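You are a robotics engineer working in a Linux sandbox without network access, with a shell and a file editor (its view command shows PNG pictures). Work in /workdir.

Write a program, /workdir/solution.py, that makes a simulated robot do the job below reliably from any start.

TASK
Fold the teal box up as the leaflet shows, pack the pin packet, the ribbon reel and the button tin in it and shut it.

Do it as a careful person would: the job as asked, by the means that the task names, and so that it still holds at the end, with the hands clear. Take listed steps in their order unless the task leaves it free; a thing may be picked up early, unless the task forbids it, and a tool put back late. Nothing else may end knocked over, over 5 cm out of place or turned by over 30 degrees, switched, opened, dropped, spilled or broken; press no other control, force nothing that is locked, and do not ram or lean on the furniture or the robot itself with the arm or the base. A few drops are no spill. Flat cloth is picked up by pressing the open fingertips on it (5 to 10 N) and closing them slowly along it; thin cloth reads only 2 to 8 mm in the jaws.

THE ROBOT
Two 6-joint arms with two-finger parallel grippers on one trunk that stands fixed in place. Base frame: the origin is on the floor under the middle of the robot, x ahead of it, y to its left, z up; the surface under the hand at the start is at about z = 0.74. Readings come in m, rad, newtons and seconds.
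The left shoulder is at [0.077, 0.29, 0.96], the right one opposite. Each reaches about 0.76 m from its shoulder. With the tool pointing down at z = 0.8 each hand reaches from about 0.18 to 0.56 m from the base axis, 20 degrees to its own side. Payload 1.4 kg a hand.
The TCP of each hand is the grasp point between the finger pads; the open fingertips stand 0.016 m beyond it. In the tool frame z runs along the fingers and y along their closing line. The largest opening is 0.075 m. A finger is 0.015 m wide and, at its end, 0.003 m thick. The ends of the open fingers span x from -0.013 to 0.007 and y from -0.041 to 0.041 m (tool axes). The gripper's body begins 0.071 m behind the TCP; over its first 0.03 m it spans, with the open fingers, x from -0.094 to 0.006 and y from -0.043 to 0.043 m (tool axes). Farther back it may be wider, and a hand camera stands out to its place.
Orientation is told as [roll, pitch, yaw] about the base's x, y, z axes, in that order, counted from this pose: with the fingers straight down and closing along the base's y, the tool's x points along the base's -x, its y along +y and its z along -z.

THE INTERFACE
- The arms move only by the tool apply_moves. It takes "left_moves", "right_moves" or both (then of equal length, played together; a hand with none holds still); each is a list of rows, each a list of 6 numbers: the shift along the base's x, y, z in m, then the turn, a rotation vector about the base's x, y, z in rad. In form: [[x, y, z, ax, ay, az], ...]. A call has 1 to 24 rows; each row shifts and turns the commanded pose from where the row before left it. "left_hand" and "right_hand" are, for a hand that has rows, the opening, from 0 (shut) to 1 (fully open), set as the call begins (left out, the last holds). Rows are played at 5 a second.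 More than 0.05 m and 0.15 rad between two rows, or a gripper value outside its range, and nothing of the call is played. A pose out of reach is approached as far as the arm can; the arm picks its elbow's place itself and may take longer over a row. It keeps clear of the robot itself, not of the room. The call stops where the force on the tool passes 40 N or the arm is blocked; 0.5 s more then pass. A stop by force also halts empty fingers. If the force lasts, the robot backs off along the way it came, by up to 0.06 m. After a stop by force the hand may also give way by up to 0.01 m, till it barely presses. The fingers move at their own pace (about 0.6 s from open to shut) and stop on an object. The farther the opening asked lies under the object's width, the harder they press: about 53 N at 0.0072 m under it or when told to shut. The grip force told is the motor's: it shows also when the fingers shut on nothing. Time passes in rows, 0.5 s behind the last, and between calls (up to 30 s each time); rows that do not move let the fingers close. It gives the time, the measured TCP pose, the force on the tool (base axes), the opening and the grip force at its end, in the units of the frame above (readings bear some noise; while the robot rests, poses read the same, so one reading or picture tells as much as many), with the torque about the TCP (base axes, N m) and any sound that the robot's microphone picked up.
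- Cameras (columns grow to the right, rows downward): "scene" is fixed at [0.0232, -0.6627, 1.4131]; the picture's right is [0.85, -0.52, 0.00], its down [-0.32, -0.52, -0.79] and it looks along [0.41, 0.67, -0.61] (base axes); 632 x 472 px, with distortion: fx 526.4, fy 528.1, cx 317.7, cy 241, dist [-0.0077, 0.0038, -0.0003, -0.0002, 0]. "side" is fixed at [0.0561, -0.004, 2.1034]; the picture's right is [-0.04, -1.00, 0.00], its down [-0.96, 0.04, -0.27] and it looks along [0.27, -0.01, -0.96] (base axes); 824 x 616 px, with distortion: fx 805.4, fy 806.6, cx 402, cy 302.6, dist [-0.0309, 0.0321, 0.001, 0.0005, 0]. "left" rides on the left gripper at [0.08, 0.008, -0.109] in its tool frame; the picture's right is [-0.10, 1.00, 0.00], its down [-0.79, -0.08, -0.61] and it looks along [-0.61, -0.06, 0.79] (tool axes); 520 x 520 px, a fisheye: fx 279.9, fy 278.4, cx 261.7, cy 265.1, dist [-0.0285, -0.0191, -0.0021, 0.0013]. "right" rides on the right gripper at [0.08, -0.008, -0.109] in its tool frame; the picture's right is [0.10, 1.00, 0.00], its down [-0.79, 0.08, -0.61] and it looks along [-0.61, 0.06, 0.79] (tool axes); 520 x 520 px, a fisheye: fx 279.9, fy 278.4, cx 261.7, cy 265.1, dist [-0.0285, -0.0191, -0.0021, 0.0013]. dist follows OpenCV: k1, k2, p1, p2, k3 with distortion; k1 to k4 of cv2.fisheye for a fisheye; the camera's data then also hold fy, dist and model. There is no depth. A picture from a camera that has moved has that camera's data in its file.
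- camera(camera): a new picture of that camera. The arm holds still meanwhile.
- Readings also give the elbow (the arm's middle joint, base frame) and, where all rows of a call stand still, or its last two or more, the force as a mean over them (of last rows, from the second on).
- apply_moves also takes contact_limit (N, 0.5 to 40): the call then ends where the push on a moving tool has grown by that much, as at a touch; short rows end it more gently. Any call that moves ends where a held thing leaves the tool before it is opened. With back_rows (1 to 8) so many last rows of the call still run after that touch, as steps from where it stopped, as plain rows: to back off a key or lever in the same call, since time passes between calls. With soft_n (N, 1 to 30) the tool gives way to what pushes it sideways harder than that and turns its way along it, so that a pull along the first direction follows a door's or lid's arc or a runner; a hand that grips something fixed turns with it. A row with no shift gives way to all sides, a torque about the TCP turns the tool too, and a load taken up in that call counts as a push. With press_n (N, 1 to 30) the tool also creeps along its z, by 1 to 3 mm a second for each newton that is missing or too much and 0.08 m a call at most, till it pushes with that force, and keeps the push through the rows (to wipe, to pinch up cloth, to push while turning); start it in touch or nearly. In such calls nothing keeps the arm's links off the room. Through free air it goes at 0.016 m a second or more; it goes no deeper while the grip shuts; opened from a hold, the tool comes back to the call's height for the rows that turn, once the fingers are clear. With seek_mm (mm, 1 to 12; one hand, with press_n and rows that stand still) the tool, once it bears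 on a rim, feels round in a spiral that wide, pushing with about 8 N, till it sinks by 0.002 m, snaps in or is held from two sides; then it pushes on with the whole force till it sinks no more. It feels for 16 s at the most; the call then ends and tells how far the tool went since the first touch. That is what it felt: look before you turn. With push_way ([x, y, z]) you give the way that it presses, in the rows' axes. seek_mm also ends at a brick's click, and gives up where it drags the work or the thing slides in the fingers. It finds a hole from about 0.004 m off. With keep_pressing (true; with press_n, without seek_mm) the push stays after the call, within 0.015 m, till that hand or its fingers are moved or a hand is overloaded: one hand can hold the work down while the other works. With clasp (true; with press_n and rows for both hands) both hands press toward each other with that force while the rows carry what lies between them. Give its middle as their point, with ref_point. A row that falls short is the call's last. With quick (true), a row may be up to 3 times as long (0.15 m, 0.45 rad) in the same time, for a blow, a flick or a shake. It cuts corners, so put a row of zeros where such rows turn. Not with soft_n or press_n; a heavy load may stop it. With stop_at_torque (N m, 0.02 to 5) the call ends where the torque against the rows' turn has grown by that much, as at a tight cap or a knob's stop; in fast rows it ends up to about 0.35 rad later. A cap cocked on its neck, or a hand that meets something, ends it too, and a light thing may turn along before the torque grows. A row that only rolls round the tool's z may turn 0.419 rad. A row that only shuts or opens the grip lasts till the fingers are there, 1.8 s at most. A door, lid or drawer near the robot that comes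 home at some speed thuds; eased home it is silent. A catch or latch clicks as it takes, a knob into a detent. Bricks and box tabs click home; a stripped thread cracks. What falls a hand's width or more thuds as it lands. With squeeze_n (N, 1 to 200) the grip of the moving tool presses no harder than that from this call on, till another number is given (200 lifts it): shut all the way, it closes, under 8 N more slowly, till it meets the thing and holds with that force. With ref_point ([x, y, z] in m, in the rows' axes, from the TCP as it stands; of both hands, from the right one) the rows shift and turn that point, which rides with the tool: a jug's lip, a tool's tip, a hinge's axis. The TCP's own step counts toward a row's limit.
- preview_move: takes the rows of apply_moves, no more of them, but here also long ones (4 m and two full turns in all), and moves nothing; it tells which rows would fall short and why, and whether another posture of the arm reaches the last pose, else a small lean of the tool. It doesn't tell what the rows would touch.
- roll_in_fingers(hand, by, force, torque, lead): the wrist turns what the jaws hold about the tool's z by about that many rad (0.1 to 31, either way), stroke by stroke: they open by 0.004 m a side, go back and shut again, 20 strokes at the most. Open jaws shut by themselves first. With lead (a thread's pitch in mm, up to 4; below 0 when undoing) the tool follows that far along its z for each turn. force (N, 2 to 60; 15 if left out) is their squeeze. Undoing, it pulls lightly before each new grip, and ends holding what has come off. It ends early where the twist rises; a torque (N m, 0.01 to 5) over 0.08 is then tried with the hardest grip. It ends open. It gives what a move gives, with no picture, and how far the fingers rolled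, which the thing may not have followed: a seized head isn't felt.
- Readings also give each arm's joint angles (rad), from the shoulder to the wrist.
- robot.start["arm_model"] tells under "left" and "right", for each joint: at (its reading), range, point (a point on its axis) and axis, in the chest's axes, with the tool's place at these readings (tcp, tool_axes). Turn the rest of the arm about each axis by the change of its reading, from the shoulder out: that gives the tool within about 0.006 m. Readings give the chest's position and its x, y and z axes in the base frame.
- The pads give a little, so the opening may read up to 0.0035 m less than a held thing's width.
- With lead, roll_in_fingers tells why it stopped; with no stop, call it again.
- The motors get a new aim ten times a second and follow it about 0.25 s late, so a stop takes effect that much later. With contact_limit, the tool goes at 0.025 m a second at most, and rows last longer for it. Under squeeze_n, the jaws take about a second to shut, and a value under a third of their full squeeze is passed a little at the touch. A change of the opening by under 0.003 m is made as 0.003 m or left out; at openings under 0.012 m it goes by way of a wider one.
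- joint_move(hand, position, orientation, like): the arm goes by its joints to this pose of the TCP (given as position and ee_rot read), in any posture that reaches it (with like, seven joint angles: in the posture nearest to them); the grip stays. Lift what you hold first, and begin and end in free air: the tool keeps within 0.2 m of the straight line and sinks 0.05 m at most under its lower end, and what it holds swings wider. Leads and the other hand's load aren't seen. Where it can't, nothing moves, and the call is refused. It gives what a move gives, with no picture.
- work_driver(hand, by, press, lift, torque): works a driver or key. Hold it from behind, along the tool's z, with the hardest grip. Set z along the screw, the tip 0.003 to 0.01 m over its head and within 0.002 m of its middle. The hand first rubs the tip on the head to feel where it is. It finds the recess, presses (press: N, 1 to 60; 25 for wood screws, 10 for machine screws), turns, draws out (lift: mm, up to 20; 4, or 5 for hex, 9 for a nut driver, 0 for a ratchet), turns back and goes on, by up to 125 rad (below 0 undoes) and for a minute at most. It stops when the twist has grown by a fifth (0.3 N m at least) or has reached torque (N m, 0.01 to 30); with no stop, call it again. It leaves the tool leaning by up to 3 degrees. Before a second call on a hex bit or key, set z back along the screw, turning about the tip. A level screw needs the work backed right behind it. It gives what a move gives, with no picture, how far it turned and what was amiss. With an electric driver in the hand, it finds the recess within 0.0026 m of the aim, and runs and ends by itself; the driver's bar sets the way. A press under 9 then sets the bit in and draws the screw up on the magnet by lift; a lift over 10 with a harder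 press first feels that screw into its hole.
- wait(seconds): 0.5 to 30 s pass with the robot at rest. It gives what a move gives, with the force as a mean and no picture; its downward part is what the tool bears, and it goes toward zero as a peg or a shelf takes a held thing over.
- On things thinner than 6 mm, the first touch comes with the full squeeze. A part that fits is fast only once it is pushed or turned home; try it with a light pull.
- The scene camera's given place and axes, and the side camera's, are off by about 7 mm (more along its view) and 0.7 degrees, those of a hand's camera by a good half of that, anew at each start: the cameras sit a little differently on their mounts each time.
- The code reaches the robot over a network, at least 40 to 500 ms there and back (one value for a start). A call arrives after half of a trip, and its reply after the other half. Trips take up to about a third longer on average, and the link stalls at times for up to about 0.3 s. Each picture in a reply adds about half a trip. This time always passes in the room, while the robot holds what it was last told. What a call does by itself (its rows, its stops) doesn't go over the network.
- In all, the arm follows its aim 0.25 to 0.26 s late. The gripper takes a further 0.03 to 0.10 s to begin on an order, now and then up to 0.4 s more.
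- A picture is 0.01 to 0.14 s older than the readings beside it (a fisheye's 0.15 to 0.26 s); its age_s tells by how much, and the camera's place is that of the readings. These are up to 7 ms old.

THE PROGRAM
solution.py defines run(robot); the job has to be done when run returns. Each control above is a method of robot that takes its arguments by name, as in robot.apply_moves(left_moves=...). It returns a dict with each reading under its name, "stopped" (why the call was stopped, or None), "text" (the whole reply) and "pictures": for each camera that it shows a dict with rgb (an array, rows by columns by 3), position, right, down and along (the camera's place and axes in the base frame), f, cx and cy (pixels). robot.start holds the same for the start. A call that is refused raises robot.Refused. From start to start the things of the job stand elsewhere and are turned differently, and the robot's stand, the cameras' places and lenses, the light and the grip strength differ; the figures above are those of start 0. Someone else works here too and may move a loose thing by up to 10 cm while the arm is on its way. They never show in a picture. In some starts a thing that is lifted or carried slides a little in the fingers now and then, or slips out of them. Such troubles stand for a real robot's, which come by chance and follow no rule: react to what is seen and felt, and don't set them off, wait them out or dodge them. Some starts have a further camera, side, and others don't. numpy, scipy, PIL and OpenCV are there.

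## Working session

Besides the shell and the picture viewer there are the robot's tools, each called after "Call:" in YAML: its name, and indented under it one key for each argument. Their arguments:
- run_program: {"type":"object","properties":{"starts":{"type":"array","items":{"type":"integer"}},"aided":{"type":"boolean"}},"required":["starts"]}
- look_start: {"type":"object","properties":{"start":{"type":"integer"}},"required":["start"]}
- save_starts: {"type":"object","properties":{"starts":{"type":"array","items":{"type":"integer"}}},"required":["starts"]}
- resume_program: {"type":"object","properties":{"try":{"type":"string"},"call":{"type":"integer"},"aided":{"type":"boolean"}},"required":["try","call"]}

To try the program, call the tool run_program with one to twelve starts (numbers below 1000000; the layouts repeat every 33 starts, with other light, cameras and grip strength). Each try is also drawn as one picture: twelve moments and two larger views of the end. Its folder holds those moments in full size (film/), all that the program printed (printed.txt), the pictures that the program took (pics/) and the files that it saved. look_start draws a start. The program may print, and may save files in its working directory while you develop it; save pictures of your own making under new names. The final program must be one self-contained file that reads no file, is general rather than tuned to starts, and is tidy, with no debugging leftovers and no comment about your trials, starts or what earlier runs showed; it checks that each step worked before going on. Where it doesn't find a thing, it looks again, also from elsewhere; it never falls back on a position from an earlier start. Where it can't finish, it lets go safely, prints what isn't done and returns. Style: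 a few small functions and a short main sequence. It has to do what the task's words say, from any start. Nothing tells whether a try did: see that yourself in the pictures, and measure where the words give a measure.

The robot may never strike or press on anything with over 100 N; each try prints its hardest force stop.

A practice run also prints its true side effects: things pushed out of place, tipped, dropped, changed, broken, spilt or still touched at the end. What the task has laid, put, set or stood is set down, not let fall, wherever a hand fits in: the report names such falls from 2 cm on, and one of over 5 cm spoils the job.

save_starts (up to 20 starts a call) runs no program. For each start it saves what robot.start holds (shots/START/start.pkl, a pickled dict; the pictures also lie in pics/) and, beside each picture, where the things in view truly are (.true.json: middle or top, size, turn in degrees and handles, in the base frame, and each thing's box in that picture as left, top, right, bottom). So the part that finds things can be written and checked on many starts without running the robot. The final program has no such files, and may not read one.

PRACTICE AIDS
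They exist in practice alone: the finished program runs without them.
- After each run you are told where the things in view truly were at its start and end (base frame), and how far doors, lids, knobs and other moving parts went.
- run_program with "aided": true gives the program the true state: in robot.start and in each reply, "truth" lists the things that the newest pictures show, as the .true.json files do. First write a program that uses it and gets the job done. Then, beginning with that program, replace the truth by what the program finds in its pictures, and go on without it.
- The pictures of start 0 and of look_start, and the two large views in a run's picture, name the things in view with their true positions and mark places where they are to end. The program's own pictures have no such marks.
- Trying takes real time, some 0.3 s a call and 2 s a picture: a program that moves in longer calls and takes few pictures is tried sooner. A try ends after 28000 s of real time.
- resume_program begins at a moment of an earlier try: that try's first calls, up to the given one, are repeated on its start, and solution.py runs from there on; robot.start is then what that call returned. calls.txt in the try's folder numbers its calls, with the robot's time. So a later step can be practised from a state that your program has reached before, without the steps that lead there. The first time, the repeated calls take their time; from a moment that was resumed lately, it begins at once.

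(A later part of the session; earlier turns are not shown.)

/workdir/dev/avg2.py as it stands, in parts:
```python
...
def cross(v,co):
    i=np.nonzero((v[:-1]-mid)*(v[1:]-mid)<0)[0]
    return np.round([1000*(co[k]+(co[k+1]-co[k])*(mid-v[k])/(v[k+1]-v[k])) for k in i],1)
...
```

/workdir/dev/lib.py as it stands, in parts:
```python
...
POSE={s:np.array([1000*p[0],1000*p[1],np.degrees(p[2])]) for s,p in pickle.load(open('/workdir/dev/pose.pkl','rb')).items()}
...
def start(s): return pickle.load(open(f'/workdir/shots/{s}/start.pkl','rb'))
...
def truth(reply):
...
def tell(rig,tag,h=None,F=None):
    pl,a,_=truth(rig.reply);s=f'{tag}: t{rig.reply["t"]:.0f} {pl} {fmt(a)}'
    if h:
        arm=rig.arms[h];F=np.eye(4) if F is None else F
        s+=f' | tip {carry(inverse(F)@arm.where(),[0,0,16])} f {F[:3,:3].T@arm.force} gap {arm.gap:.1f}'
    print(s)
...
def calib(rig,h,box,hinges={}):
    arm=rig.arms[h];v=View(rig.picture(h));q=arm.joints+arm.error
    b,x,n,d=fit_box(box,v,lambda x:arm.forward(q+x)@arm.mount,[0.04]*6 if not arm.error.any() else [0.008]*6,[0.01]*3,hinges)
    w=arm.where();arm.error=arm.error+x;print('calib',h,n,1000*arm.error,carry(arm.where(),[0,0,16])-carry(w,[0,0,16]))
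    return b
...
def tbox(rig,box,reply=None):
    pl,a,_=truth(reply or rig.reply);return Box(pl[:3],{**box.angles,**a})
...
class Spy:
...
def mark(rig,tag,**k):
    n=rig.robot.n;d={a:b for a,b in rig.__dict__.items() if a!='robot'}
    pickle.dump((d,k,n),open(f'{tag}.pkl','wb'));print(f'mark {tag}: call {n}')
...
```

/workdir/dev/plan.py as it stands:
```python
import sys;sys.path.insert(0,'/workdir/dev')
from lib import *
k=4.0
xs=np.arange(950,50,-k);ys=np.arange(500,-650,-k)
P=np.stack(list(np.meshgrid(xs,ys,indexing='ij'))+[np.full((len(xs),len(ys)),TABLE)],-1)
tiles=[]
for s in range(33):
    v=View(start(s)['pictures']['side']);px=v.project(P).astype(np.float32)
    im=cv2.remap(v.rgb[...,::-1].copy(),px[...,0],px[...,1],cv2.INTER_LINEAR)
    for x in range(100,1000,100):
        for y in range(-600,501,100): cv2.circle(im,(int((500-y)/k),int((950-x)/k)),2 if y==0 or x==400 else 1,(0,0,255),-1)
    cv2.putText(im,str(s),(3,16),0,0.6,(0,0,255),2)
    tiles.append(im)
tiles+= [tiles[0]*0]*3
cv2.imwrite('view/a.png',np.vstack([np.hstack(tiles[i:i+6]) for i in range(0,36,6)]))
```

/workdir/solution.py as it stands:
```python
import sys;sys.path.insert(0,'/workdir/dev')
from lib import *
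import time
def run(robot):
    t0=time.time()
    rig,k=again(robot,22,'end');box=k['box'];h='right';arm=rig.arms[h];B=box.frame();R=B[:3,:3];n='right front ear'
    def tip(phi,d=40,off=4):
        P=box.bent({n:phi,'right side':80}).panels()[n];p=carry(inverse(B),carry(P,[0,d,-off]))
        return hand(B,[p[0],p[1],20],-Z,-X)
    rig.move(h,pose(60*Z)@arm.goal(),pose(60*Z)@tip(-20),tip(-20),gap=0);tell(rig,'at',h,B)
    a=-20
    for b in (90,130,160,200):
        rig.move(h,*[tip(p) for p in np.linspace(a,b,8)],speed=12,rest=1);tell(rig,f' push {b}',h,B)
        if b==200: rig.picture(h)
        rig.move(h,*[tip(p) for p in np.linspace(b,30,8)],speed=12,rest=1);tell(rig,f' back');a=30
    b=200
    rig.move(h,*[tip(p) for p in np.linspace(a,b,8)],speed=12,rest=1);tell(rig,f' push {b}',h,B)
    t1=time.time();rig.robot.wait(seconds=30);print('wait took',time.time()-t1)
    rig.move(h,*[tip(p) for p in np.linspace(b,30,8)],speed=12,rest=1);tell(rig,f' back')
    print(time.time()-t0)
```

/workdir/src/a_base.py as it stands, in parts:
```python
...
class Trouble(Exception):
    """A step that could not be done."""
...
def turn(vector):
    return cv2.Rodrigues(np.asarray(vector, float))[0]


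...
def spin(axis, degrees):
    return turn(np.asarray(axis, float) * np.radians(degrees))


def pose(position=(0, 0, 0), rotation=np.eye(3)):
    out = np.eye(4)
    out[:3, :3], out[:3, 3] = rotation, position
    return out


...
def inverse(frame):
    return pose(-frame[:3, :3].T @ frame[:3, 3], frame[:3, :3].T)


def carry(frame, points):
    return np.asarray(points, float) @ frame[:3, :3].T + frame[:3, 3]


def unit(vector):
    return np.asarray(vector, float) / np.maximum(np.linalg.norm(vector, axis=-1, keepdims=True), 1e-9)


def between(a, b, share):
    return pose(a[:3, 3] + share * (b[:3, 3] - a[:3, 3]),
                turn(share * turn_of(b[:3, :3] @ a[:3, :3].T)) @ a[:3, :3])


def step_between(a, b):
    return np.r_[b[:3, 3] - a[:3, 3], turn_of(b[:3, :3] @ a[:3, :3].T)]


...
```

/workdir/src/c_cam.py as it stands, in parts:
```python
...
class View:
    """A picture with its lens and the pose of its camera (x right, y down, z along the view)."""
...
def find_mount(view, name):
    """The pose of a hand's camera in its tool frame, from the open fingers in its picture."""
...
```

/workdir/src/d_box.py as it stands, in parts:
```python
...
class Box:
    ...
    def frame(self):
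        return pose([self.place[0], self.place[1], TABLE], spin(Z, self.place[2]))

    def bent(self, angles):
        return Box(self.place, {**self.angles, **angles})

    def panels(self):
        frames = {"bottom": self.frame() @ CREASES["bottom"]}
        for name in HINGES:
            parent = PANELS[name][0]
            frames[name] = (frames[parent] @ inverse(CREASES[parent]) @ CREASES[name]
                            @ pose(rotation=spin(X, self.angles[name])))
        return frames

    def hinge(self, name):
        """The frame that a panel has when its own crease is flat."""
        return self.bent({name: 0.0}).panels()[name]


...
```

```bash
cd /workdir; mkdir -p old; cp -r src dev/lib.py old/; cat > src/b_arm.py <<'E'

# ---------------------------------------------------------------- arms

LIMITS = np.array([[-2.5, -1.536, 0.035, -1.536, -1.536, -2.059], [2.5, 2.059, 3.054, 1.536, 1.536, 2.059]])
AXES = np.array([Z, Y, Y, Y, X, Z])
LINKS = np.array([(20, 0, 0), (0, 0, 264), (-60, 0, 245), (0, 0, 74), (0, 0, 0), (44, 0, 166.3)])
STIFFNESS = 1000 * np.array([80.0, 80, 80, 10, 10, 10])   # N mm / rad
FRICTION = np.array([7.0, 21, 16, 15, 16, 15]) / 1000     # rad that a joint trails its command
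OPEN = 75.0
TIP = np.array([0, 0, 16.0])
# Balls (x, y, z, radius) round a hand, in its tool frame.
HAND_BALLS = np.array([(x, y, -78, 27) for x in (-18, -70) for y in (-38, 0, 38)] + [
    (-44, 0, -125, 40), (-44, 0, -170, 42), (35, 0, -118, 22), (80, 0, -118, 28), (-24, 0, -40, 30), (-8, 0, -12, 15)])


def pushing(tool, force, at=TIP, torque=(0, 0, 0)):
    """A stop of a route where the tool's point at pushes with a force."""
    return tool, np.r_[force, np.cross(tool[:3, :3] @ at, force) + torque]


def hand_at(point, along, closing, at=TIP):
    """The tool pose that has its point at there, with the fingers along one way and closing along another."""
    z = unit(along)
    y = unit(closing - z * (z @ closing))
    rotation = np.c_[np.cross(y, z), y, z]
    return pose(point - rotation @ at, rotation)


class Arm:
    """Kinematics of one arm, with what is known of its friction and of its reading's error."""

    def __init__(self, name, start):
        self.name = name
        self.base = 1000 * np.array(start["chest position"]) + (60, 300 if name == "left" else -300, 0)
        self.error, self.mount = np.zeros(6), None
        self.read(start)
        self.begin_at(self.joints)

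    def begin_at(self, joints):
        self.aim, self.sent, self.command = joints.copy(), joints.copy(), self.forward(joints)
        self.way, self.load, self.trail = np.zeros(6), np.zeros(6), np.array([FRICTION, -FRICTION])

    def read(self, reply):
        rotation = Rotation.from_euler("xyz", reply[self.name + "_ee_rot"]).as_matrix() @ DOWN
        self.joints = self.solve(pose(1000 * np.array(reply[self.name + "_position"]), rotation))[0]
        self.gap = 1000 * reply[self.name + "_finger_gap"]
        self.force = np.array(reply[self.name + "_wrist_force"])

    def chain(self, joints):
        """The point and the axis of each joint, and the tool's pose."""
        points, axes, rotation = [self.base], [], np.eye(3)
        for axis, link, angle in zip(AXES, LINKS, joints):
            axes.append(rotation @ axis)
            rotation = rotation @ turn(axis * angle)
            points.append(points[-1] + rotation @ link)
        return np.array(points[:-1]), np.array(axes), pose(points[-1], rotation)

    def forward(self, joints):
        return self.chain(joints)[2]

    def solve(self, tool):
        """Joint angles for a tool pose, and how far (rad) they keep from their limits."""
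        x, y, z = carry(tool, -LINKS[5]) - self.base
        swivel = np.arctan2(y, x)
        wrist = turn(-swivel * Z) @ tool[:3, :3]
        pitch = np.arctan2(wrist[0, 2], wrist[2, 2]) % (2 * np.pi)
        out, up = np.hypot(x, y) - LINKS[0, 0] - LINKS[3, 2] * np.sin(pitch), z - LINKS[3, 2] * np.cos(pitch)
        upper, fore = np.linalg.norm(LINKS[1:3], axis=1)
        stretch = (out ** 2 + up ** 2 - upper ** 2 - fore ** 2) / (2 * upper * fore)
        bend = np.arccos(np.clip(stretch, -1, 1))
        shoulder = np.arctan2(out, up) - np.arctan2(fore * np.sin(bend), upper + fore * np.cos(bend))
        elbow = bend - np.arctan2(LINKS[2, 0], LINKS[2, 2])
        joints = np.array([swivel, shoulder, elbow, pitch - shoulder - elbow,
                           -np.arcsin(np.clip(wrist[1, 2], -1, 1)), np.arctan2(wrist[1, 0], wrist[1, 1])])
        return joints, min((joints - LIMITS[0]).min(), (LIMITS[1] - joints).min(), 2 * (0.98 - stretch))

    def balls(self, joints):
        points, _, tool = self.chain(joints)
        return np.r_[np.c_[carry(tool, HAND_BALLS[:, :3]), HAND_BALLS[:, 3]],
                     np.c_[np.linspace(points[2], points[3], 6), [42] * 6]]

    def where(self):
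        return self.forward(self.joints + self.error)

    def goal(self):
        return self.forward(self.aim + self.error)

    def row(self, target, load):
        """The row that brings the tool to a true pose, where it exerts load (force, torque about the TCP)."""
        true, room = self.solve(target)
        if room < -0.02:
            raise Trouble(f"the {self.name} hand cannot reach {target[:3, 3].round()}")
        aim = true - self.error
        self.way = np.clip(self.way + (aim - self.aim) / 0.001, -1, 1)
        self.aim, self.load = aim, load
        points, axes, _ = self.chain(true)
        torque = np.cross(axes, target[:3, 3] - points) @ load[:3] + axes @ load[3:]
        lead = np.where(self.way > 0, self.trail[0], self.trail[1]) * np.abs(self.way)
        self.sent = np.clip(aim + lead + torque / STIFFNESS, LIMITS[0] + 0.01, LIMITS[1] - 0.01)
        command = self.forward(self.sent)
        step, self.command = step_between(self.command, command), command
        return step * [0.001, 0.001, 0.001, 1, 1, 1]

    def learn_friction(self, before):
        moved = self.joints - before
        for side, ran in enumerate([(moved > 0.004) & (self.way > 0.99), (moved < -0.004) & (self.way < -0.99)]):
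            change = np.clip(self.sent - self.joints - self.trail[side], -0.008, 0.008)
            self.trail[side] += 0.4 * change * ran

    def line(self, stops, speed=15.0):
        """Rows along straight lines through stops, each a pose or a (pose, load); speed is in mm a row."""
        here, load, path, owed = self.goal(), self.load, [], 0.0
        for stop in stops:
            target, push = stop if isinstance(stop, tuple) else (stop, np.zeros(6))
            step = step_between(here, target)
            count = 1 + int(max(np.linalg.norm(step[:3]), 150 * np.linalg.norm(step[3:]),
                                3 * np.linalg.norm((push - load)[:3])) / speed)
            path += [(between(here, target, k / count), load + (push - load) * k / count)
                     for k in range(1, count + 1)]
            here, load = target, push
        return path

    def swing(self, target):
        """Rows through free air that turn each joint evenly, and never sink under the lower end."""
        first, last = self.aim + self.error, self.solve(target)[0]
        floor = min(self.goal()[2, 3], target[2, 3])
        count = 2 + int(max(np.abs(last - first).max() / 0.13, np.linalg.norm((target - self.goal())[:3, 3]) / 40))
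        tools = [self.forward(joints) for joints in np.linspace(first, last, count)[1:]]
        raised = [pose(max(0, floor - tool[2, 3]) * Z) @ tool for tool in tools]
        return [(high if self.solve(high)[1] > 0 else tool, np.zeros(6)) for tool, high in zip(tools, raised)]


def clearance(these, those):
    return (np.linalg.norm(these[:, None, :3] - those[:, :3], axis=-1) - these[:, 3:] - those[:, 3]).min()


class Rig:
    """Both arms and the cameras."""

    def __init__(self, robot):
        self.robot = robot
        self.arms = {name: Arm(name, robot.start) for name in HANDS}
        self.heard = ""

    def take_in(self, reply):
        self.reply = reply
        for arm in self.arms.values():
            arm.read(reply)

    def play(self, paths, gaps=None, rest=0, free=False, **options):
        """Run lists of (pose, load), one a row, on one or both hands."""
        count = max(len(path) for path in paths.values())
        before = {name: self.arms[name].joints for name in paths}
        rows = []
        for index in range(count):
            steps = {name: self.arms[name].row(*path[min(index, len(path) - 1)]) for name, path in paths.items()}
            parts = 1 + int(max(max(np.linalg.norm(s[:3]) / 0.048, np.linalg.norm(s[3:]) / 0.145)
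                                for s in steps.values()))
            rows += [{name: (step / parts).tolist() for name, step in steps.items()}] * parts
        rows += [{name: [0.0] * 6 for name in paths}] * rest
        options.update({name + "_hand": gap / OPEN for name, gap in (gaps or {}).items()})
        for first in range(0, len(rows), 24):
            moves = {name + "_moves": [row[name] for row in rows[first:first + 24]] for name in paths}
            self.take_in(self.robot.apply_moves(**moves, **options))
            if self.reply["stopped"]:
                raise Trouble("a move was stopped: " + str(self.reply["stopped"]))
        if free:
            for name in paths:
                self.arms[name].learn_friction(before[name])

    def move(self, name, *stops, speed=15.0, gap=None, **options):
        self.play({name: self.arms[name].line(stops, speed)}, None if gap is None else {name: gap}, **options)

    def swing(self, name, target, gap=None):
        self.play({name: self.arms[name].swing(target)}, None if gap is None else {name: gap}, rest=1, free=True)

    def settle(self, name, target=None, within=1.0, tries=3):
        """Creep to a pose in free air till the readings agree with it."""
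        arm = self.arms[name]
        target = arm.goal() if target is None else target
        for _ in range(tries):
            off = step_between(arm.where(), target)
            if np.linalg.norm(off[:3]) < within and np.linalg.norm(off[3:]) < 0.02:
                return
            short, arm.aim = arm.sent - arm.joints, arm.joints.copy()
            for side, stuck in enumerate([short > arm.trail[0], short < arm.trail[1]]):
                arm.trail[side] += np.clip(short - arm.trail[side], -0.008, 0.008) * stuck
            self.move(name, target, speed=6, rest=1, free=True)

    def picture(self, camera):
        return self.robot.camera(camera=camera)["pictures"][camera]
E
sed -i 's/here, load, path, owed = self.goal(), self.load, \[\], 0.0/here, load, path = self.goal(), self.load, []/' src/b_arm.py
cat > dev/t1.py <<'E'
import sys;sys.path.insert(0,'/workdir/dev')
from lib import *
for s in (0,5,24):
  st=start(s)
  for h in HANDS:
    a=Arm(h,st);print(h,(1000*a.joints).round(),st[h+'_joint angles'],a.where()[:3,3],1000*np.array(st[h+'_position']))
E
python3 dev/t1.py; python3 dev/plan.py; cat runs/018*/solution.py | head -40
```

```text
left [-528.  237. 1548. 1345.   12. -511.] [0.529, 0.239, 0.0, 1.546, 1.347, 1.56, 0.511] [306.2 129.1 982.6] [306.2 129.1 982.6]
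right [ 731.  209. 1510. 1414.    0.  715.] [0.731, 0.209, 0.0, 1.51, 1.415, 1.571, 0.716] [ 260.2  -82.  1000.7] [ 260.2  -82.  1000.7]
left [ 663.   90. 1612. 1446.   -8.  649.] [-0.661, 0.093, 0.0, 1.607, 1.447, 1.578, -0.648] [ 246.3  480.8 1010.5] [ 246.3  480.8 1010.5]
right [ 741.  222. 1534. 1382.  -12.  720.] [0.74, 0.223, 0.0, 1.532, 1.382, 1.559, 0.721] [259.1 -76.  991.4] [259.1 -76.  991.4]
left [-242.  184. 1509. 1446.   -8. -235.] [0.243, 0.183, 0.0, 1.508, 1.445, 1.58, 0.234] [ 326.5  225.  1008.9] [ 326.5  225.  1008.9]
right [ 828.  404. 1447. 1287.    4.  809.] [0.827, 0.401, 0.0, 1.45, 1.285, 1.574, 0.808] [271.2 -24.  952.1] [271.2 -24.  952.1]
import sys;sys.path.insert(0,'/workdir/dev')
from lib import *
def run(robot):
    rig=Rig(Spy(robot));box=Box(POSE[24]);h='right';arm=rig.arms[h];B=box.frame();R=B[:3,:3];y0=40
    for k in HANDS: rig.arms[k].mount=find_mount(View(robot.start['pictures'][k]),k)[0]
    hold=lambda z:hand(box.frame(),[-105,y0,z],[0.2,0.1,-1],-Y)
    sg=1
    def sc(x,z,lam,sig=0,g=75):
        r=spin(Y,lam)@spin(X,sig)
        return hand(B,[x,y0,z],r@-Z,r@-X*sg,at=(0.5,-g/2*sg,16))
    c=(0.5,-37.5*sg,16)
    def show(tag):
        T=inverse(B)@arm.where();tell(rig,tag);print('    tip',carry(T,[0.5,-arm.gap/2*sg,16]),'f',R.T@arm.force,'side z',zof(rig,'right side'))
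    rig.play({h:rig.route(h,[sc(131,40,4)]),'left':rig.route('left',[hold(120),hold(30)])},{'left':0},rest=1,free=True)
    calib(rig,h,box);calib(rig,'left',box)
    rig.move('left',hold(3),pushing(hold(3),-11*Z),speed=8)
    rig.move(h,sc(131,12,4.5),speed=8,free=True);rig.settle(h);calib(rig,h,box);rig.settle(h,sc(130,5,4.5))
    mark(rig,'hover',box=box)
    F=-R@X
    rig.move(h,pushing(sc(130,0,4.5),-3*Z,c),speed=5);show('down')
    rig.move(h,pushing(sc(124.6,0,4.5),-2*Z+6*F,c),speed=5);show('push')
    rig.move(h,pushing(sc(124.4,14,4.5),0.5*Z+5*F,c),speed=5);show('lift')
    rig.move(h,pushing(sc(124.4,14,4.5,28),0.5*Z+5*F,c),speed=16);show('twist')
    rig.move(h,pushing(sc(124.4,14,30,28),0.5*Z+4*F,c),speed=16);show('lean30')
    rig.move(h,pushing(sc(122,14,50,22),0.5*Z+3*F,c),speed=16);show('lean50')
    rig.move(h,sc(109,12,55,0),speed=12);show('under');rig.picture(h)
    mark(rig,'under',box=box)
```

View /workdir/view/a.png

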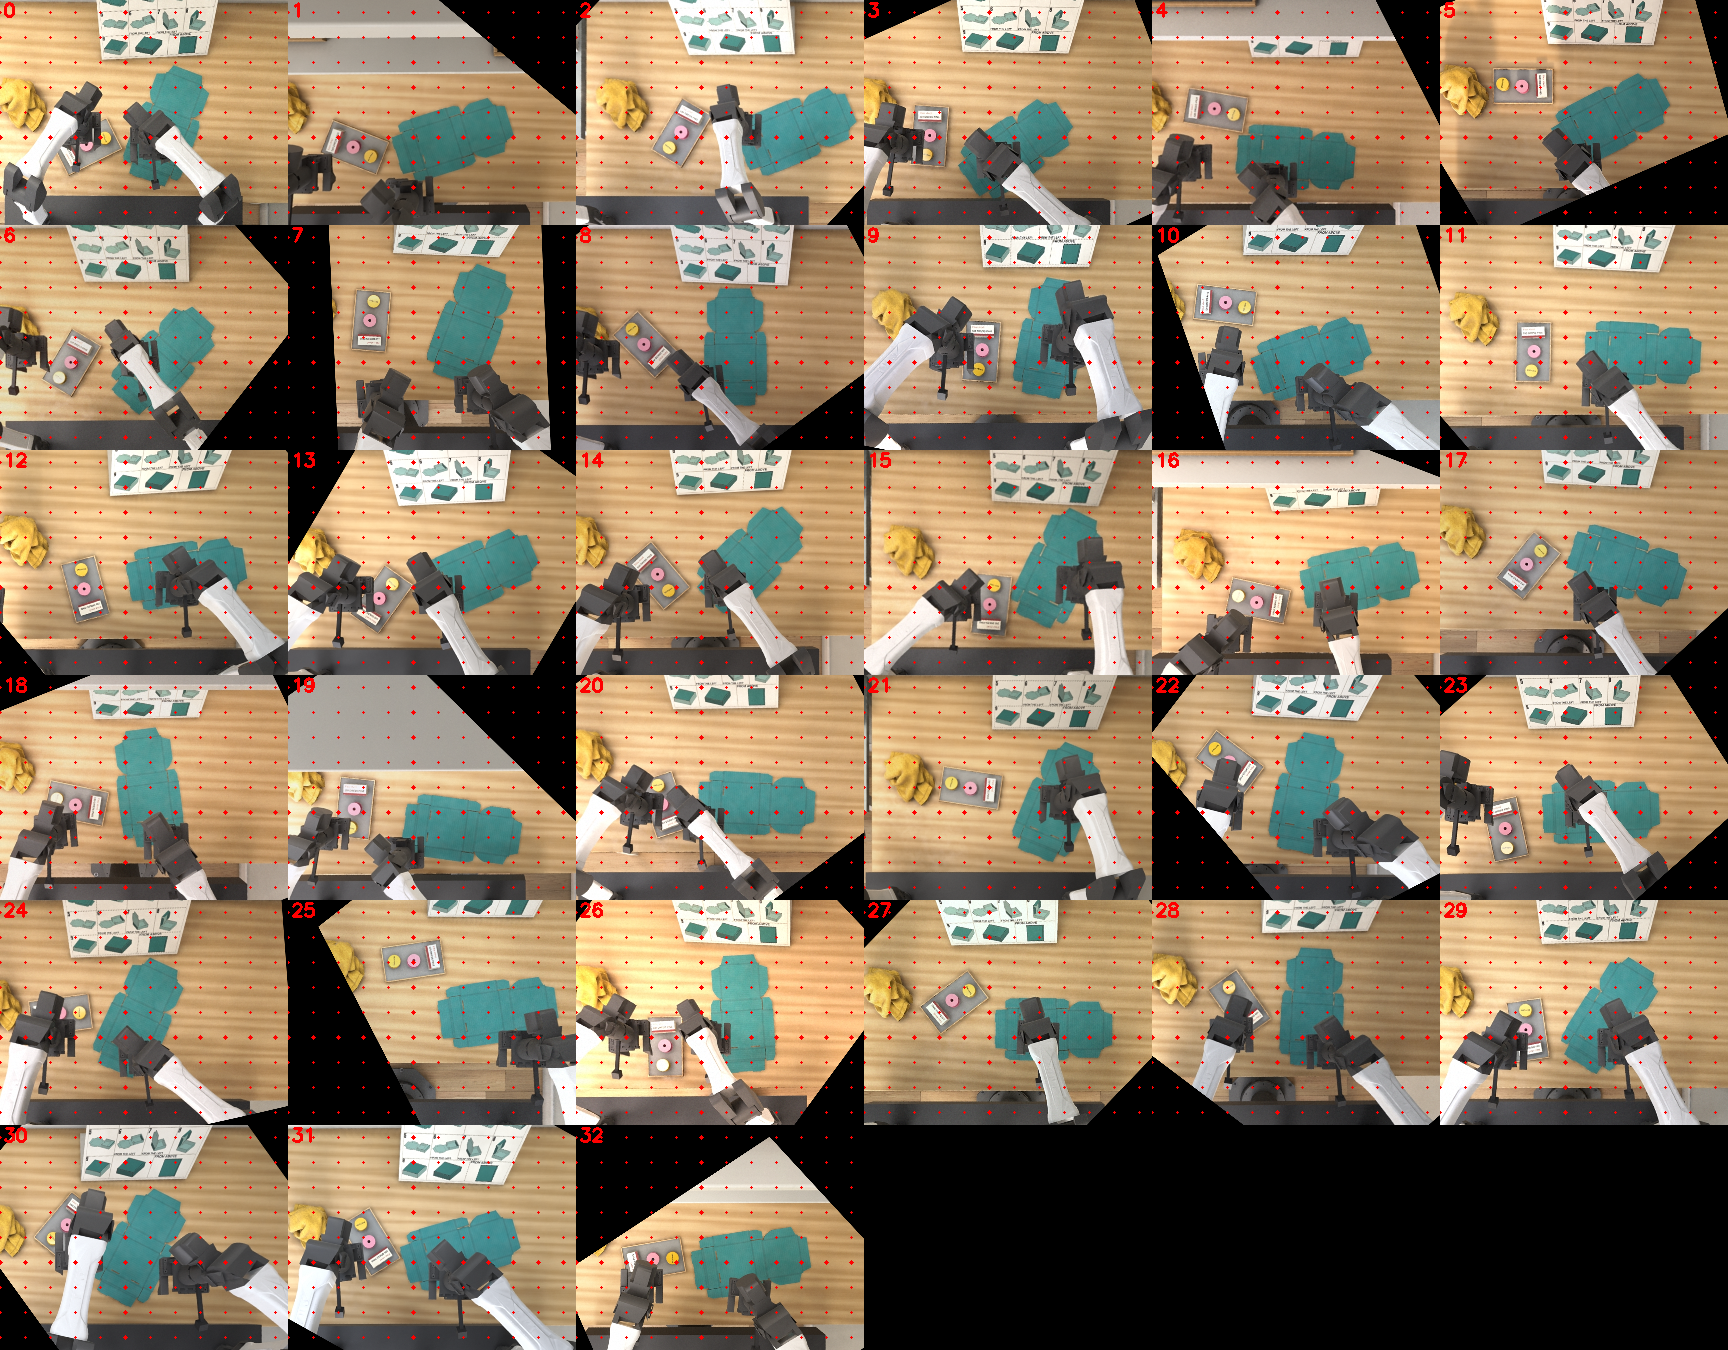

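```bash
cd /workdir; cat > dev/ops.py <<'E'
from lib import *
def up(T,d=80): return pose(d*Z)@T
def lean(toward,deg): return unit(np.r_[toward[:2],0])*np.sin(np.radians(deg))+Z*np.cos(np.radians(deg))
def holder(arm,p,deg=35,az=0):
    d=spin(Z,az)@unit((arm.base-p)*[1,1,0]);return hand_at(p,-lean(d,deg),np.cross(Z,d)*-1,at=(2,0,16))
def scoop_stops(E,sg):
    c=(-5,-37.5*sg,16);F=-E[:3,0]
    def sc(x,z,lam,sig=0,gam=0):
        r=spin(Y,lam)@spin(Z,gam*sg)@spin(X,sig*sg)
        return E@hand_at(np.array([x,0,z]),r@-Z,r@-X*sg,at=c)
    P=lambda T,dn,f:pushing(T,dn*Z+f*F,c)
    return sc,[[sc(5.4,5,4.5,0,14),P(sc(5.4,0,4.5,0,14),-2,0)],[P(sc(0,0,4.5,0,14),-2,6),P(sc(-1.6,18,4.5,0,14),.5,5)],
      [P(sc(-1.6,18,4.5,30,14),.5,5),P(sc(-.6,18,4.5,30,-10),.5,5),P(sc(-.6,18,30,28,-5),.5,4),P(sc(-2.6,17,50,15),.5,3),P(sc(-15.6,14,55),.5,1)]]
def edge_frame(box,n,along):
    H=box.hinge(n);w=OUTLINES[n][:,1].max();p=carry(H,[along,w,0]);p[2]=TABLE
    return pose(p,np.c_[H[:3,1],np.cross(Z,H[:3,1]),Z])
def room(arm,stops): return min(arm.solve(s[0] if isinstance(s,tuple) else s)[1] for s in stops)
def grip(box,n,phi,along,d,sg,psi=0):
    P=box.bent({n:phi}).panels()[n];a=np.array([np.sin(np.radians(psi)),np.cos(np.radians(psi)),0])
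    return P@hand_at(np.array([along,d,0]),-a,Z*sg)
def scoop(rig,h,box,n,along):
    arm=rig.arms[h];E=edge_frame(box,n,along)
    sg=max((1,-1),key=lambda s:room(arm,sum(scoop_stops(E,s)[1],[])));sc,st=scoop_stops(E,sg);print('sg',sg,room(arm,sum(st,[])))
    rig.swing(h,sc(6,60,4.5,0,14),gap=75);rig.move(h,sc(6,12,4.5,0,14),speed=8,free=True);rig.settle(h);calib(rig,h,box);rig.settle(h,sc(5.4,5,4.5,0,14))
    for s,v in zip(st,(8,5,14)): rig.move(h,*s,speed=v);tell(rig,' scoop',h,E)
    return sg
E
cat > solution.py <<'E'
import sys;sys.path.insert(0,'/workdir/dev')
from ops import *
def run(robot):
    rig=Rig(Spy(robot));box=Box(POSE[24]);h='right';arm=rig.arms[h];L=rig.arms['left']
    for k in HANDS: rig.arms[k].mount=find_mount(View(robot.start['pictures'][k]),k)[0]
    def dr(pl,z): B=Box(pl).frame();return B@hand_at(np.array([0,30,z]),-Z,-X,at=(0,0,16))
    goal=np.array([400,-130,-140.])
    rig.swing(h,dr(box.place,60));rig.move(h,dr(box.place,20),speed=8,free=True);calib(rig,h,box)
    rig.move(h,dr(box.place,3),pushing(dr(box.place,3),-6*Z),speed=8);tell(rig,'down',h,box.frame())
    rig.move(h,*[pushing(dr(box.place+(goal-box.place)*k,3),-6*Z) for k in (.25,.5,.75,1)],speed=12,rest=1);tell(rig,'dragged',h,Box(goal).frame())
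    rig.move(h,dr(goal,60));tell(rig,'up');box=tbox(rig,box);mark(rig,'dragged',box=box)
    t=rig.reply['t'];T=up(arm.where(),40)
    r=rig.robot.joint_move(hand=h,position=(T[:3,3]/1000).tolist(),orientation=Rotation.from_matrix(T[:3,:3]@DOWN).as_euler('xyz').tolist());rig.take_in(r);print(r['t']-t,1000*(arm.solve(T)[0]-arm.joints))
    arm.begin_at(arm.solve(T)[0])
    n='right wing';p=carry(box.frame(),[-40,0,3])
    rig.swing('left',up(holder(L,p)),gap=0);rig.move('left',holder(L,p),pushing(holder(L,p),-11*Z),speed=12);tell(rig,'held','left',box.frame())
    sg=scoop(rig,h,box,n,-12)
    G=lambda phi:grip(box,n,phi,-12,19,sg)
    print([round(arm.solve(G(p))[1],2) for p in range(30,150,10)])
    rig.move(h,G(35),gap=8,speed=14);rig.move(h,G(35),gap=0,rest=1);tell(rig,'shut',h,box.frame())
    mark(rig,'pinch',box=box,sg=sg)
E
```

```text
(no output)
```

Call:
run_program:
  starts: [24]
  aided: true

```text
start 24: the program ran to its end; ended at 38 s after 23 calls; force stops 0; side effects: notions is still touched; picture: runs/024_start24/film.png
truly, at the start (base frame, m): teal box middle [0.421, -0.031, 0.741], turned -115.0 degrees; pin packet middle [0.479, 0.328, 0.756], turned 10.0 degrees; teal box inside top [0.423, -0.032, 0.743], turned -115.0 degrees; ribbon reel middle [0.494, 0.254, 0.756], turned -173.0 degrees; button tin middle [0.495, 0.178, 0.756], turned -1.0 degrees; teal box inner wall middle [0.287, 0.03, 0.741], turned to 0.0 degrees (shut 90.0, open 0.0); teal box right front ear middle [0.287, -0.083, 0.741], turned to -0.0 degrees (shut 90.0, open 0.0); teal box wall top middle [0.309, 0.02, 0.741], turned to -0.0 degrees (shut 90.0, open 0.0); teal box front wall middle [0.332, 0.01, 0.741], turned to -0.0 degrees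 (shut 90.0, open 0.0); teal box right side middle [0.378, -0.125, 0.741], turned to 0.0 degrees (shut 90.0, open 0.0); teal box left front ear middle [0.373, 0.104, 0.741], turned to -0.0 degrees (shut 90.0, open 0.0); teal box left side middle [0.464, 0.062, 0.741], turned to 0.0 degrees (shut 90.0, open 0.0); goods tray middle [0.489, 0.254, 0.745], turned 7.0 degrees; teal box right back ear middle [0.467, -0.166, 0.741], turned to 0.0 degrees (shut 90.0, open 0.0); teal box back wall middle [0.51, -0.072, 0.741], turned to -0.0 degrees (shut 90.0, open 0.0); teal box left back ear middle [0.553, 0.021, 0.741], turned to 0.0 degrees (shut 90.0, open 0.0)
truly, at the end (base frame, m): teal box middle [0.398, -0.097, 0.741], turned -113.0 degrees; pin packet middle [0.479, 0.328, 0.756], turned 10.0 degrees; teal box inside top [0.399, -0.098, 0.743], turned -113.0 degrees; ribbon reel middle [0.494, 0.254, 0.756], turned -173.0 degrees; button tin middle [0.495, 0.178, 0.756], turned -1.0 degrees; teal box right lid wing middle [0.541, -0.258, 0.742], turned to 0.1 degrees (shut 90.0, open 0.0); teal box left side middle [0.437, -0.002, 0.742], turned to 0.2 degrees (shut 90.0, open 0.0); teal box right back ear middle [0.448, -0.23, 0.742], turned to 0.1 degrees (shut 90.0, open 0.0); teal box front wall middle [0.307, -0.059, 0.742], turned to 0.1 degrees (shut 90.0, open 0.0); teal box left front ear middle [0.345, 0.036, 0.742], turned to 0.0 degrees (shut 90.0, open 0.0); teal box lid middle [0.574, -0.171, 0.742], turned to 0.0 degrees (shut 90.0, open 0.0); teal box wall top middle [0.284, -0.05, 0.742], turned to 0.0 degrees (shut 90.0, open 0.0); teal box back wall middle [0.489, -0.135, 0.741], turned to 0.0 degrees (shut 90.0, open 0.0); teal box left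 back ear middle [0.527, -0.04, 0.742], turned to 0.2 degrees (shut 90.0, open 0.0); teal box inner wall middle [0.261, -0.04, 0.742], turned to 0.0 degrees (shut 90.0, open 0.0); teal box lid flap middle [0.656, -0.205, 0.742], turned to -0.0 degrees (shut 90.0, open 0.0)
truly, parts that move: teal box inner wall turns from 90 (shut) to 0 (open) degrees: 0 at the start, 0 to 0 on the way, 0 at the end; teal box right front ear turns from 90 (shut) to 0 (open) degrees: -0 at the start, -0 to -0 on the way, -0 at the end; teal box wall top turns from 90 (shut) to 0 (open) degrees: -0 at the start, -0 to -0 on the way, 0 at the end; teal box front wall turns from 90 (shut) to 0 (open) degrees: -0 at the start, -0 to 0.2 on the way, 0.1 at the end; teal box right side turns from 90 (shut) to 0 (open) degrees: 0 at the start, 0 to 0.2 on the way, 0.2 at the end; teal box left front ear turns from 90 (shut) to 0 (open) degrees: -0 at the start, -0 to -0 on the way, 0 at the end; teal box left side turns from 90 (shut) to 0 (open) degrees: 0 at the start, 0 to 0.2 on the way, 0.2 at the end; teal box right back ear turns from 90 (shut) to 0 (open) degrees: 0 at the start, 0 to 0.1 on the way, 0.1 at the end
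calib right 103 [ -5.8  -4.6  -2.9  14.   -5.1 -46.5] [-1.3 -4.2  3.2]
down: t6 [ 421.  -31. -115.  741.    0.]  | tip [ 4.  30.3  4.6] f [-0.3  1.  10.8] gap 75.0
dragged: t9 [ 395.  -96. -115.  741.    0.]  | tip [-18.6  26.5   6.3] f [-4.3 -0.6  6.9] gap 74.7
up: t11 [ 393.  -98. -115.  741.    0.] 
mark dragged: call 6
0.7000000000000011 [ -5.4 -26.  -14.3  30.8  -3.8 -20.4]
held: t17 [ 393.  -98. -115.  741.    0.]  | tip [-38.   -4.9   5.6] f [-1.2 -2.7 15.7] gap 0.0
sg 1 0.3341278912397221
calib right 134 [ -6.7  -2.   -6.6   6.  -18.5 -46.4] [ 2.6  2.1 -0.3]
 scoop: t28 [ 394.  -98. -115.  741.    0.]  | tip [-29.8 -13.8   3.9] f [-0.5  1.2  7.5] gap 75.0
 scoop: t31 [ 398.  -97. -113.  741.    0.] B3 | tip [-49.5  -6.8  15.1] f [ 2.7  2.  -1.6] gap 75.0
 scoop: t36 [ 398.  -97. -113.  741.    0.]  | tip [-42.9   0.9  46.5] f [ 0.3 -2.   0. ] gap 75.0
[np.float64(0.51), np.float64(0.69), np.float64(0.86), np.float64(0.82), np.float64(0.66), np.float64(0.4), np.float64(0.08), np.float64(-0.29), np.float64(-0.7), np.float64(-1.16), np.float64(-1.66), np.float64(-2.18)]
shut: t38 [ 398.  -97. -113.  741.    0.]  | tip [ 91.8 203.3  11.4] f [-1.  -2.1  1.4] gap 0.0
mark pinch: call 23
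```

```bash
cd /workdir; cat >> dev/ops.py <<'E'
def walk(E,s,io=8,F=6.,h=18):
    "E: frame on the edge, x outward, where the lower finger ends up"
    def tool(at,x,y,z,gam,lam,io):
        r=spin(Y,-io)@spin(Z,gam*s)@spin(X,lam*s)
        return E@hand_at(np.array([x,y*s,z]),r@-Z,r@Y,at=np.array(at)*[1,s,1])
    A=np.array([6,38.8,16.]);B=np.array([6,-37.5,19.-h]);Bt=np.array([0,-37.5,16.]);inw=-E[:3,0]
    def P(at,x,y,z,gam,lam,io,f,up=0.3): return pushing(tool(at,x,y,z,gam,lam,io),f*inw+up*Z,at*[1,s,1])
    lam=np.degrees(np.arcsin((h-3)/77))
    return dict(hover=lambda z:tool(A,7,74,z,8,-3,io),
      down=[P(A,7,74,0,8,-3,io,0,-2)],push=[P(A,0,74,0,8,-3,io,F,-2)],
      lift=[P(A,-1,74,h,8,lam,io,F)],
      over=[P(A,-1,74,h,0,lam,io,F),P(B,-1,0,h,0,lam,io,F),P(B,-1,0,h,-8,lam,io,F)],
      roll=[P(B,-1,0,h,-8,34,0,F-1)],
      yaw=[P(B,-1,0,h,g,34+g/9,0,F-2) for g in (15,40,65,90)],
      under=[P(Bt,-18,0,10,90,55,0,1)])
E
cat > dev/t1.py <<'E'
import sys;sys.path.insert(0,'/workdir/dev')
from ops import *
st=start(0);R=Arm('right',st);L=Arm('left',st)
for s in range(33):
    box=Box(POSE[s]);out=''
    for sg in (1,-1):
        w=walk(edge_frame(box,'right side',37*sg),sg);out+=f' {room(R,sum([v for k,v in w.items() if k!="hover"],[])):5.2f}'
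    hs=[max(L.solve(holder(L,carry(box.frame(),[-105,y,3]),d))[1] for d in (25,35,42)) for y in (-60,0)]
    print(s,POSE[s].round(),out,np.array(hs)*100)
E
python3 dev/t1.py
```

```text
0 [ 394. -150. -110.]  -0.10 -0.93 [127.3 125.8]
1 [ 384.  -97. -163.]  -0.97 -0.96 [125.8 115.6]
2 [ 409. -320. -157.]  -0.89 -1.01 [ -2.8 -97.3]
3 [ 321.  -55. -145.]  -1.05 -1.02 [ 97.4 127.2]
4 [327. -17. 176.]  -1.01  0.02 [129.3 123.7]
5 [ 446. -124. -153.]  -1.06 -1.03 [117.3  90.5]
6 [ 363.  -99. -133.]  -1.00 -0.95 [115.7 124.3]
7 [ 491. -204. -110.]   0.11 -1.06 [114.9  76.9]
8 [ 409. -145.  -89.]   0.37 -0.83 [121.8 123.9]
9 [ 437. -236. -101.]   0.43 -0.77 [121.4 107.1]
10 [ 398.  -86. -161.]  -1.06 -1.00 [125.5 115.4]
11 [ 444. -252.  177.]  -1.04 -1.08 [ -46.5 -116.7]
12 [ 449. -177. -171.]  -1.05 -1.02 [64.6 -4. ]
13 [ 430. -197. -156.]  -1.00 -1.05 [104.2  30.9]
14 [ 461. -164. -135.]  -0.82 -0.80 [117.1  81.9]
15 [ 416. -252. -115.]   0.21 -1.00 [117.8  92.2]
16 [ 434. -272. -168.]  -1.03 -1.08 [ -7.6 -92.2]
17 [ 517. -194.  163.]  -0.84 -0.66 [-116.4 -160.2]
18 [ 439. -100.  -83.]   0.38 -0.86 [114.3 128.6]
19 [ 330. -127.  172.]  -1.01 -0.21 [121.4 110. ]
20 [ 443. -150.  177.]  -0.78 -0.89 [59.9  5.5]
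21 [ 384. -256. -112.]   0.13 -0.83 [123.2 107.6]
22 [ 415. -106. -101.]  -0.00 -0.95 [113.6 125.1]
23 [ 401.  -87. -178.]  -0.98 -0.67 [118.9 106.8]
24 [ 421.  -31. -115.]  -0.72 -0.83 [102.8 129.3]
25 [ 494. -261. -172.]  -1.07 -1.03 [ -77.1 -160.7]
26 [ 429. -182.  -87.]   0.41 -0.66 [123.6 125. ]
27 [ 443. -191.  180.]  -0.97 -0.95 [ 29.1 -34.2]
28 [ 460. -143.  -94.]   0.29 -0.97 [125.2 124.5]
29 [ 435. -153. -122.]  -0.42 -0.99 [127.6 114.7]
30 [ 408.  -23. -117.]  -0.88 -0.84 [ 97.5 128.5]
31 [ 437. -122. -164.]  -1.02 -1.05 [112.2  75.5]
32 [ 392. -139. -171.]  -0.87 -0.92 [115.4  91.8]
```

```bash
cd /workdir; cat >> dev/ops.py <<'E'
def boot(robot):
    rig=Rig(Spy(robot))
    for k in HANDS: rig.arms[k].mount=find_mount(View(robot.start['pictures'][k]),k)[0]
    return rig,Box(truth(robot.start)[0][:3])
def hold2(B,p,toward,deg):
    "open fingers, both tips down, leaning toward (box frame)"
    d=unit(toward);return B@hand_at(np.array(p,float),-lean(d,deg),np.cross(d,Z),at=(6,0,16))
E
cat > solution.py <<'E'
import sys;sys.path.insert(0,'/workdir/dev')
from ops import *
def run(robot):
    rig,box=boot(robot);h='right';arm=rig.arms[h];L=rig.arms['left'];B=box.frame();n='right side'
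    H=lambda z:hold2(B,[-103,0,z],-X,35);print(L.solve(H(3)))
    E=edge_frame(box,n,37);w=walk(E,1)
    rig.play({h:arm.swing(w['hover'](60)),'left':L.swing(H(70))},rest=1,free=True)
    rig.move('left',H(25),free=True);calib(rig,'left',box);rig.move('left',H(3),pushing(H(3),-13*Z,(6,0,16)),speed=10)
    rig.move(h,w['hover'](12),free=True,speed=10);rig.settle(h);calib(rig,h,box);rig.settle(h,w['hover'](5))
    for k,v in (('down',8),('push',6),('lift',5),('over',8),('roll',12),('yaw',14),('under',10)):
        rig.move(h,*w[k],speed=v,rest=1);T=inverse(E)@arm.where()
        tell(rig,k);print('    A',carry(T,[6,38.8,16]),'B',carry(T,[6,-38.8,16]),'f',E[:3,:3].T@arm.force,'z',zof(rig,n))
    G=lambda phi:grip(box,n,phi,37,27,1)
    rig.move(h,G(35),gap=8,speed=14);rig.move(h,G(35),gap=0,rest=1);tell(rig,'shut',h,B)
    mark(rig,'pinch',box=box)
E
```

```text
(no output)
```

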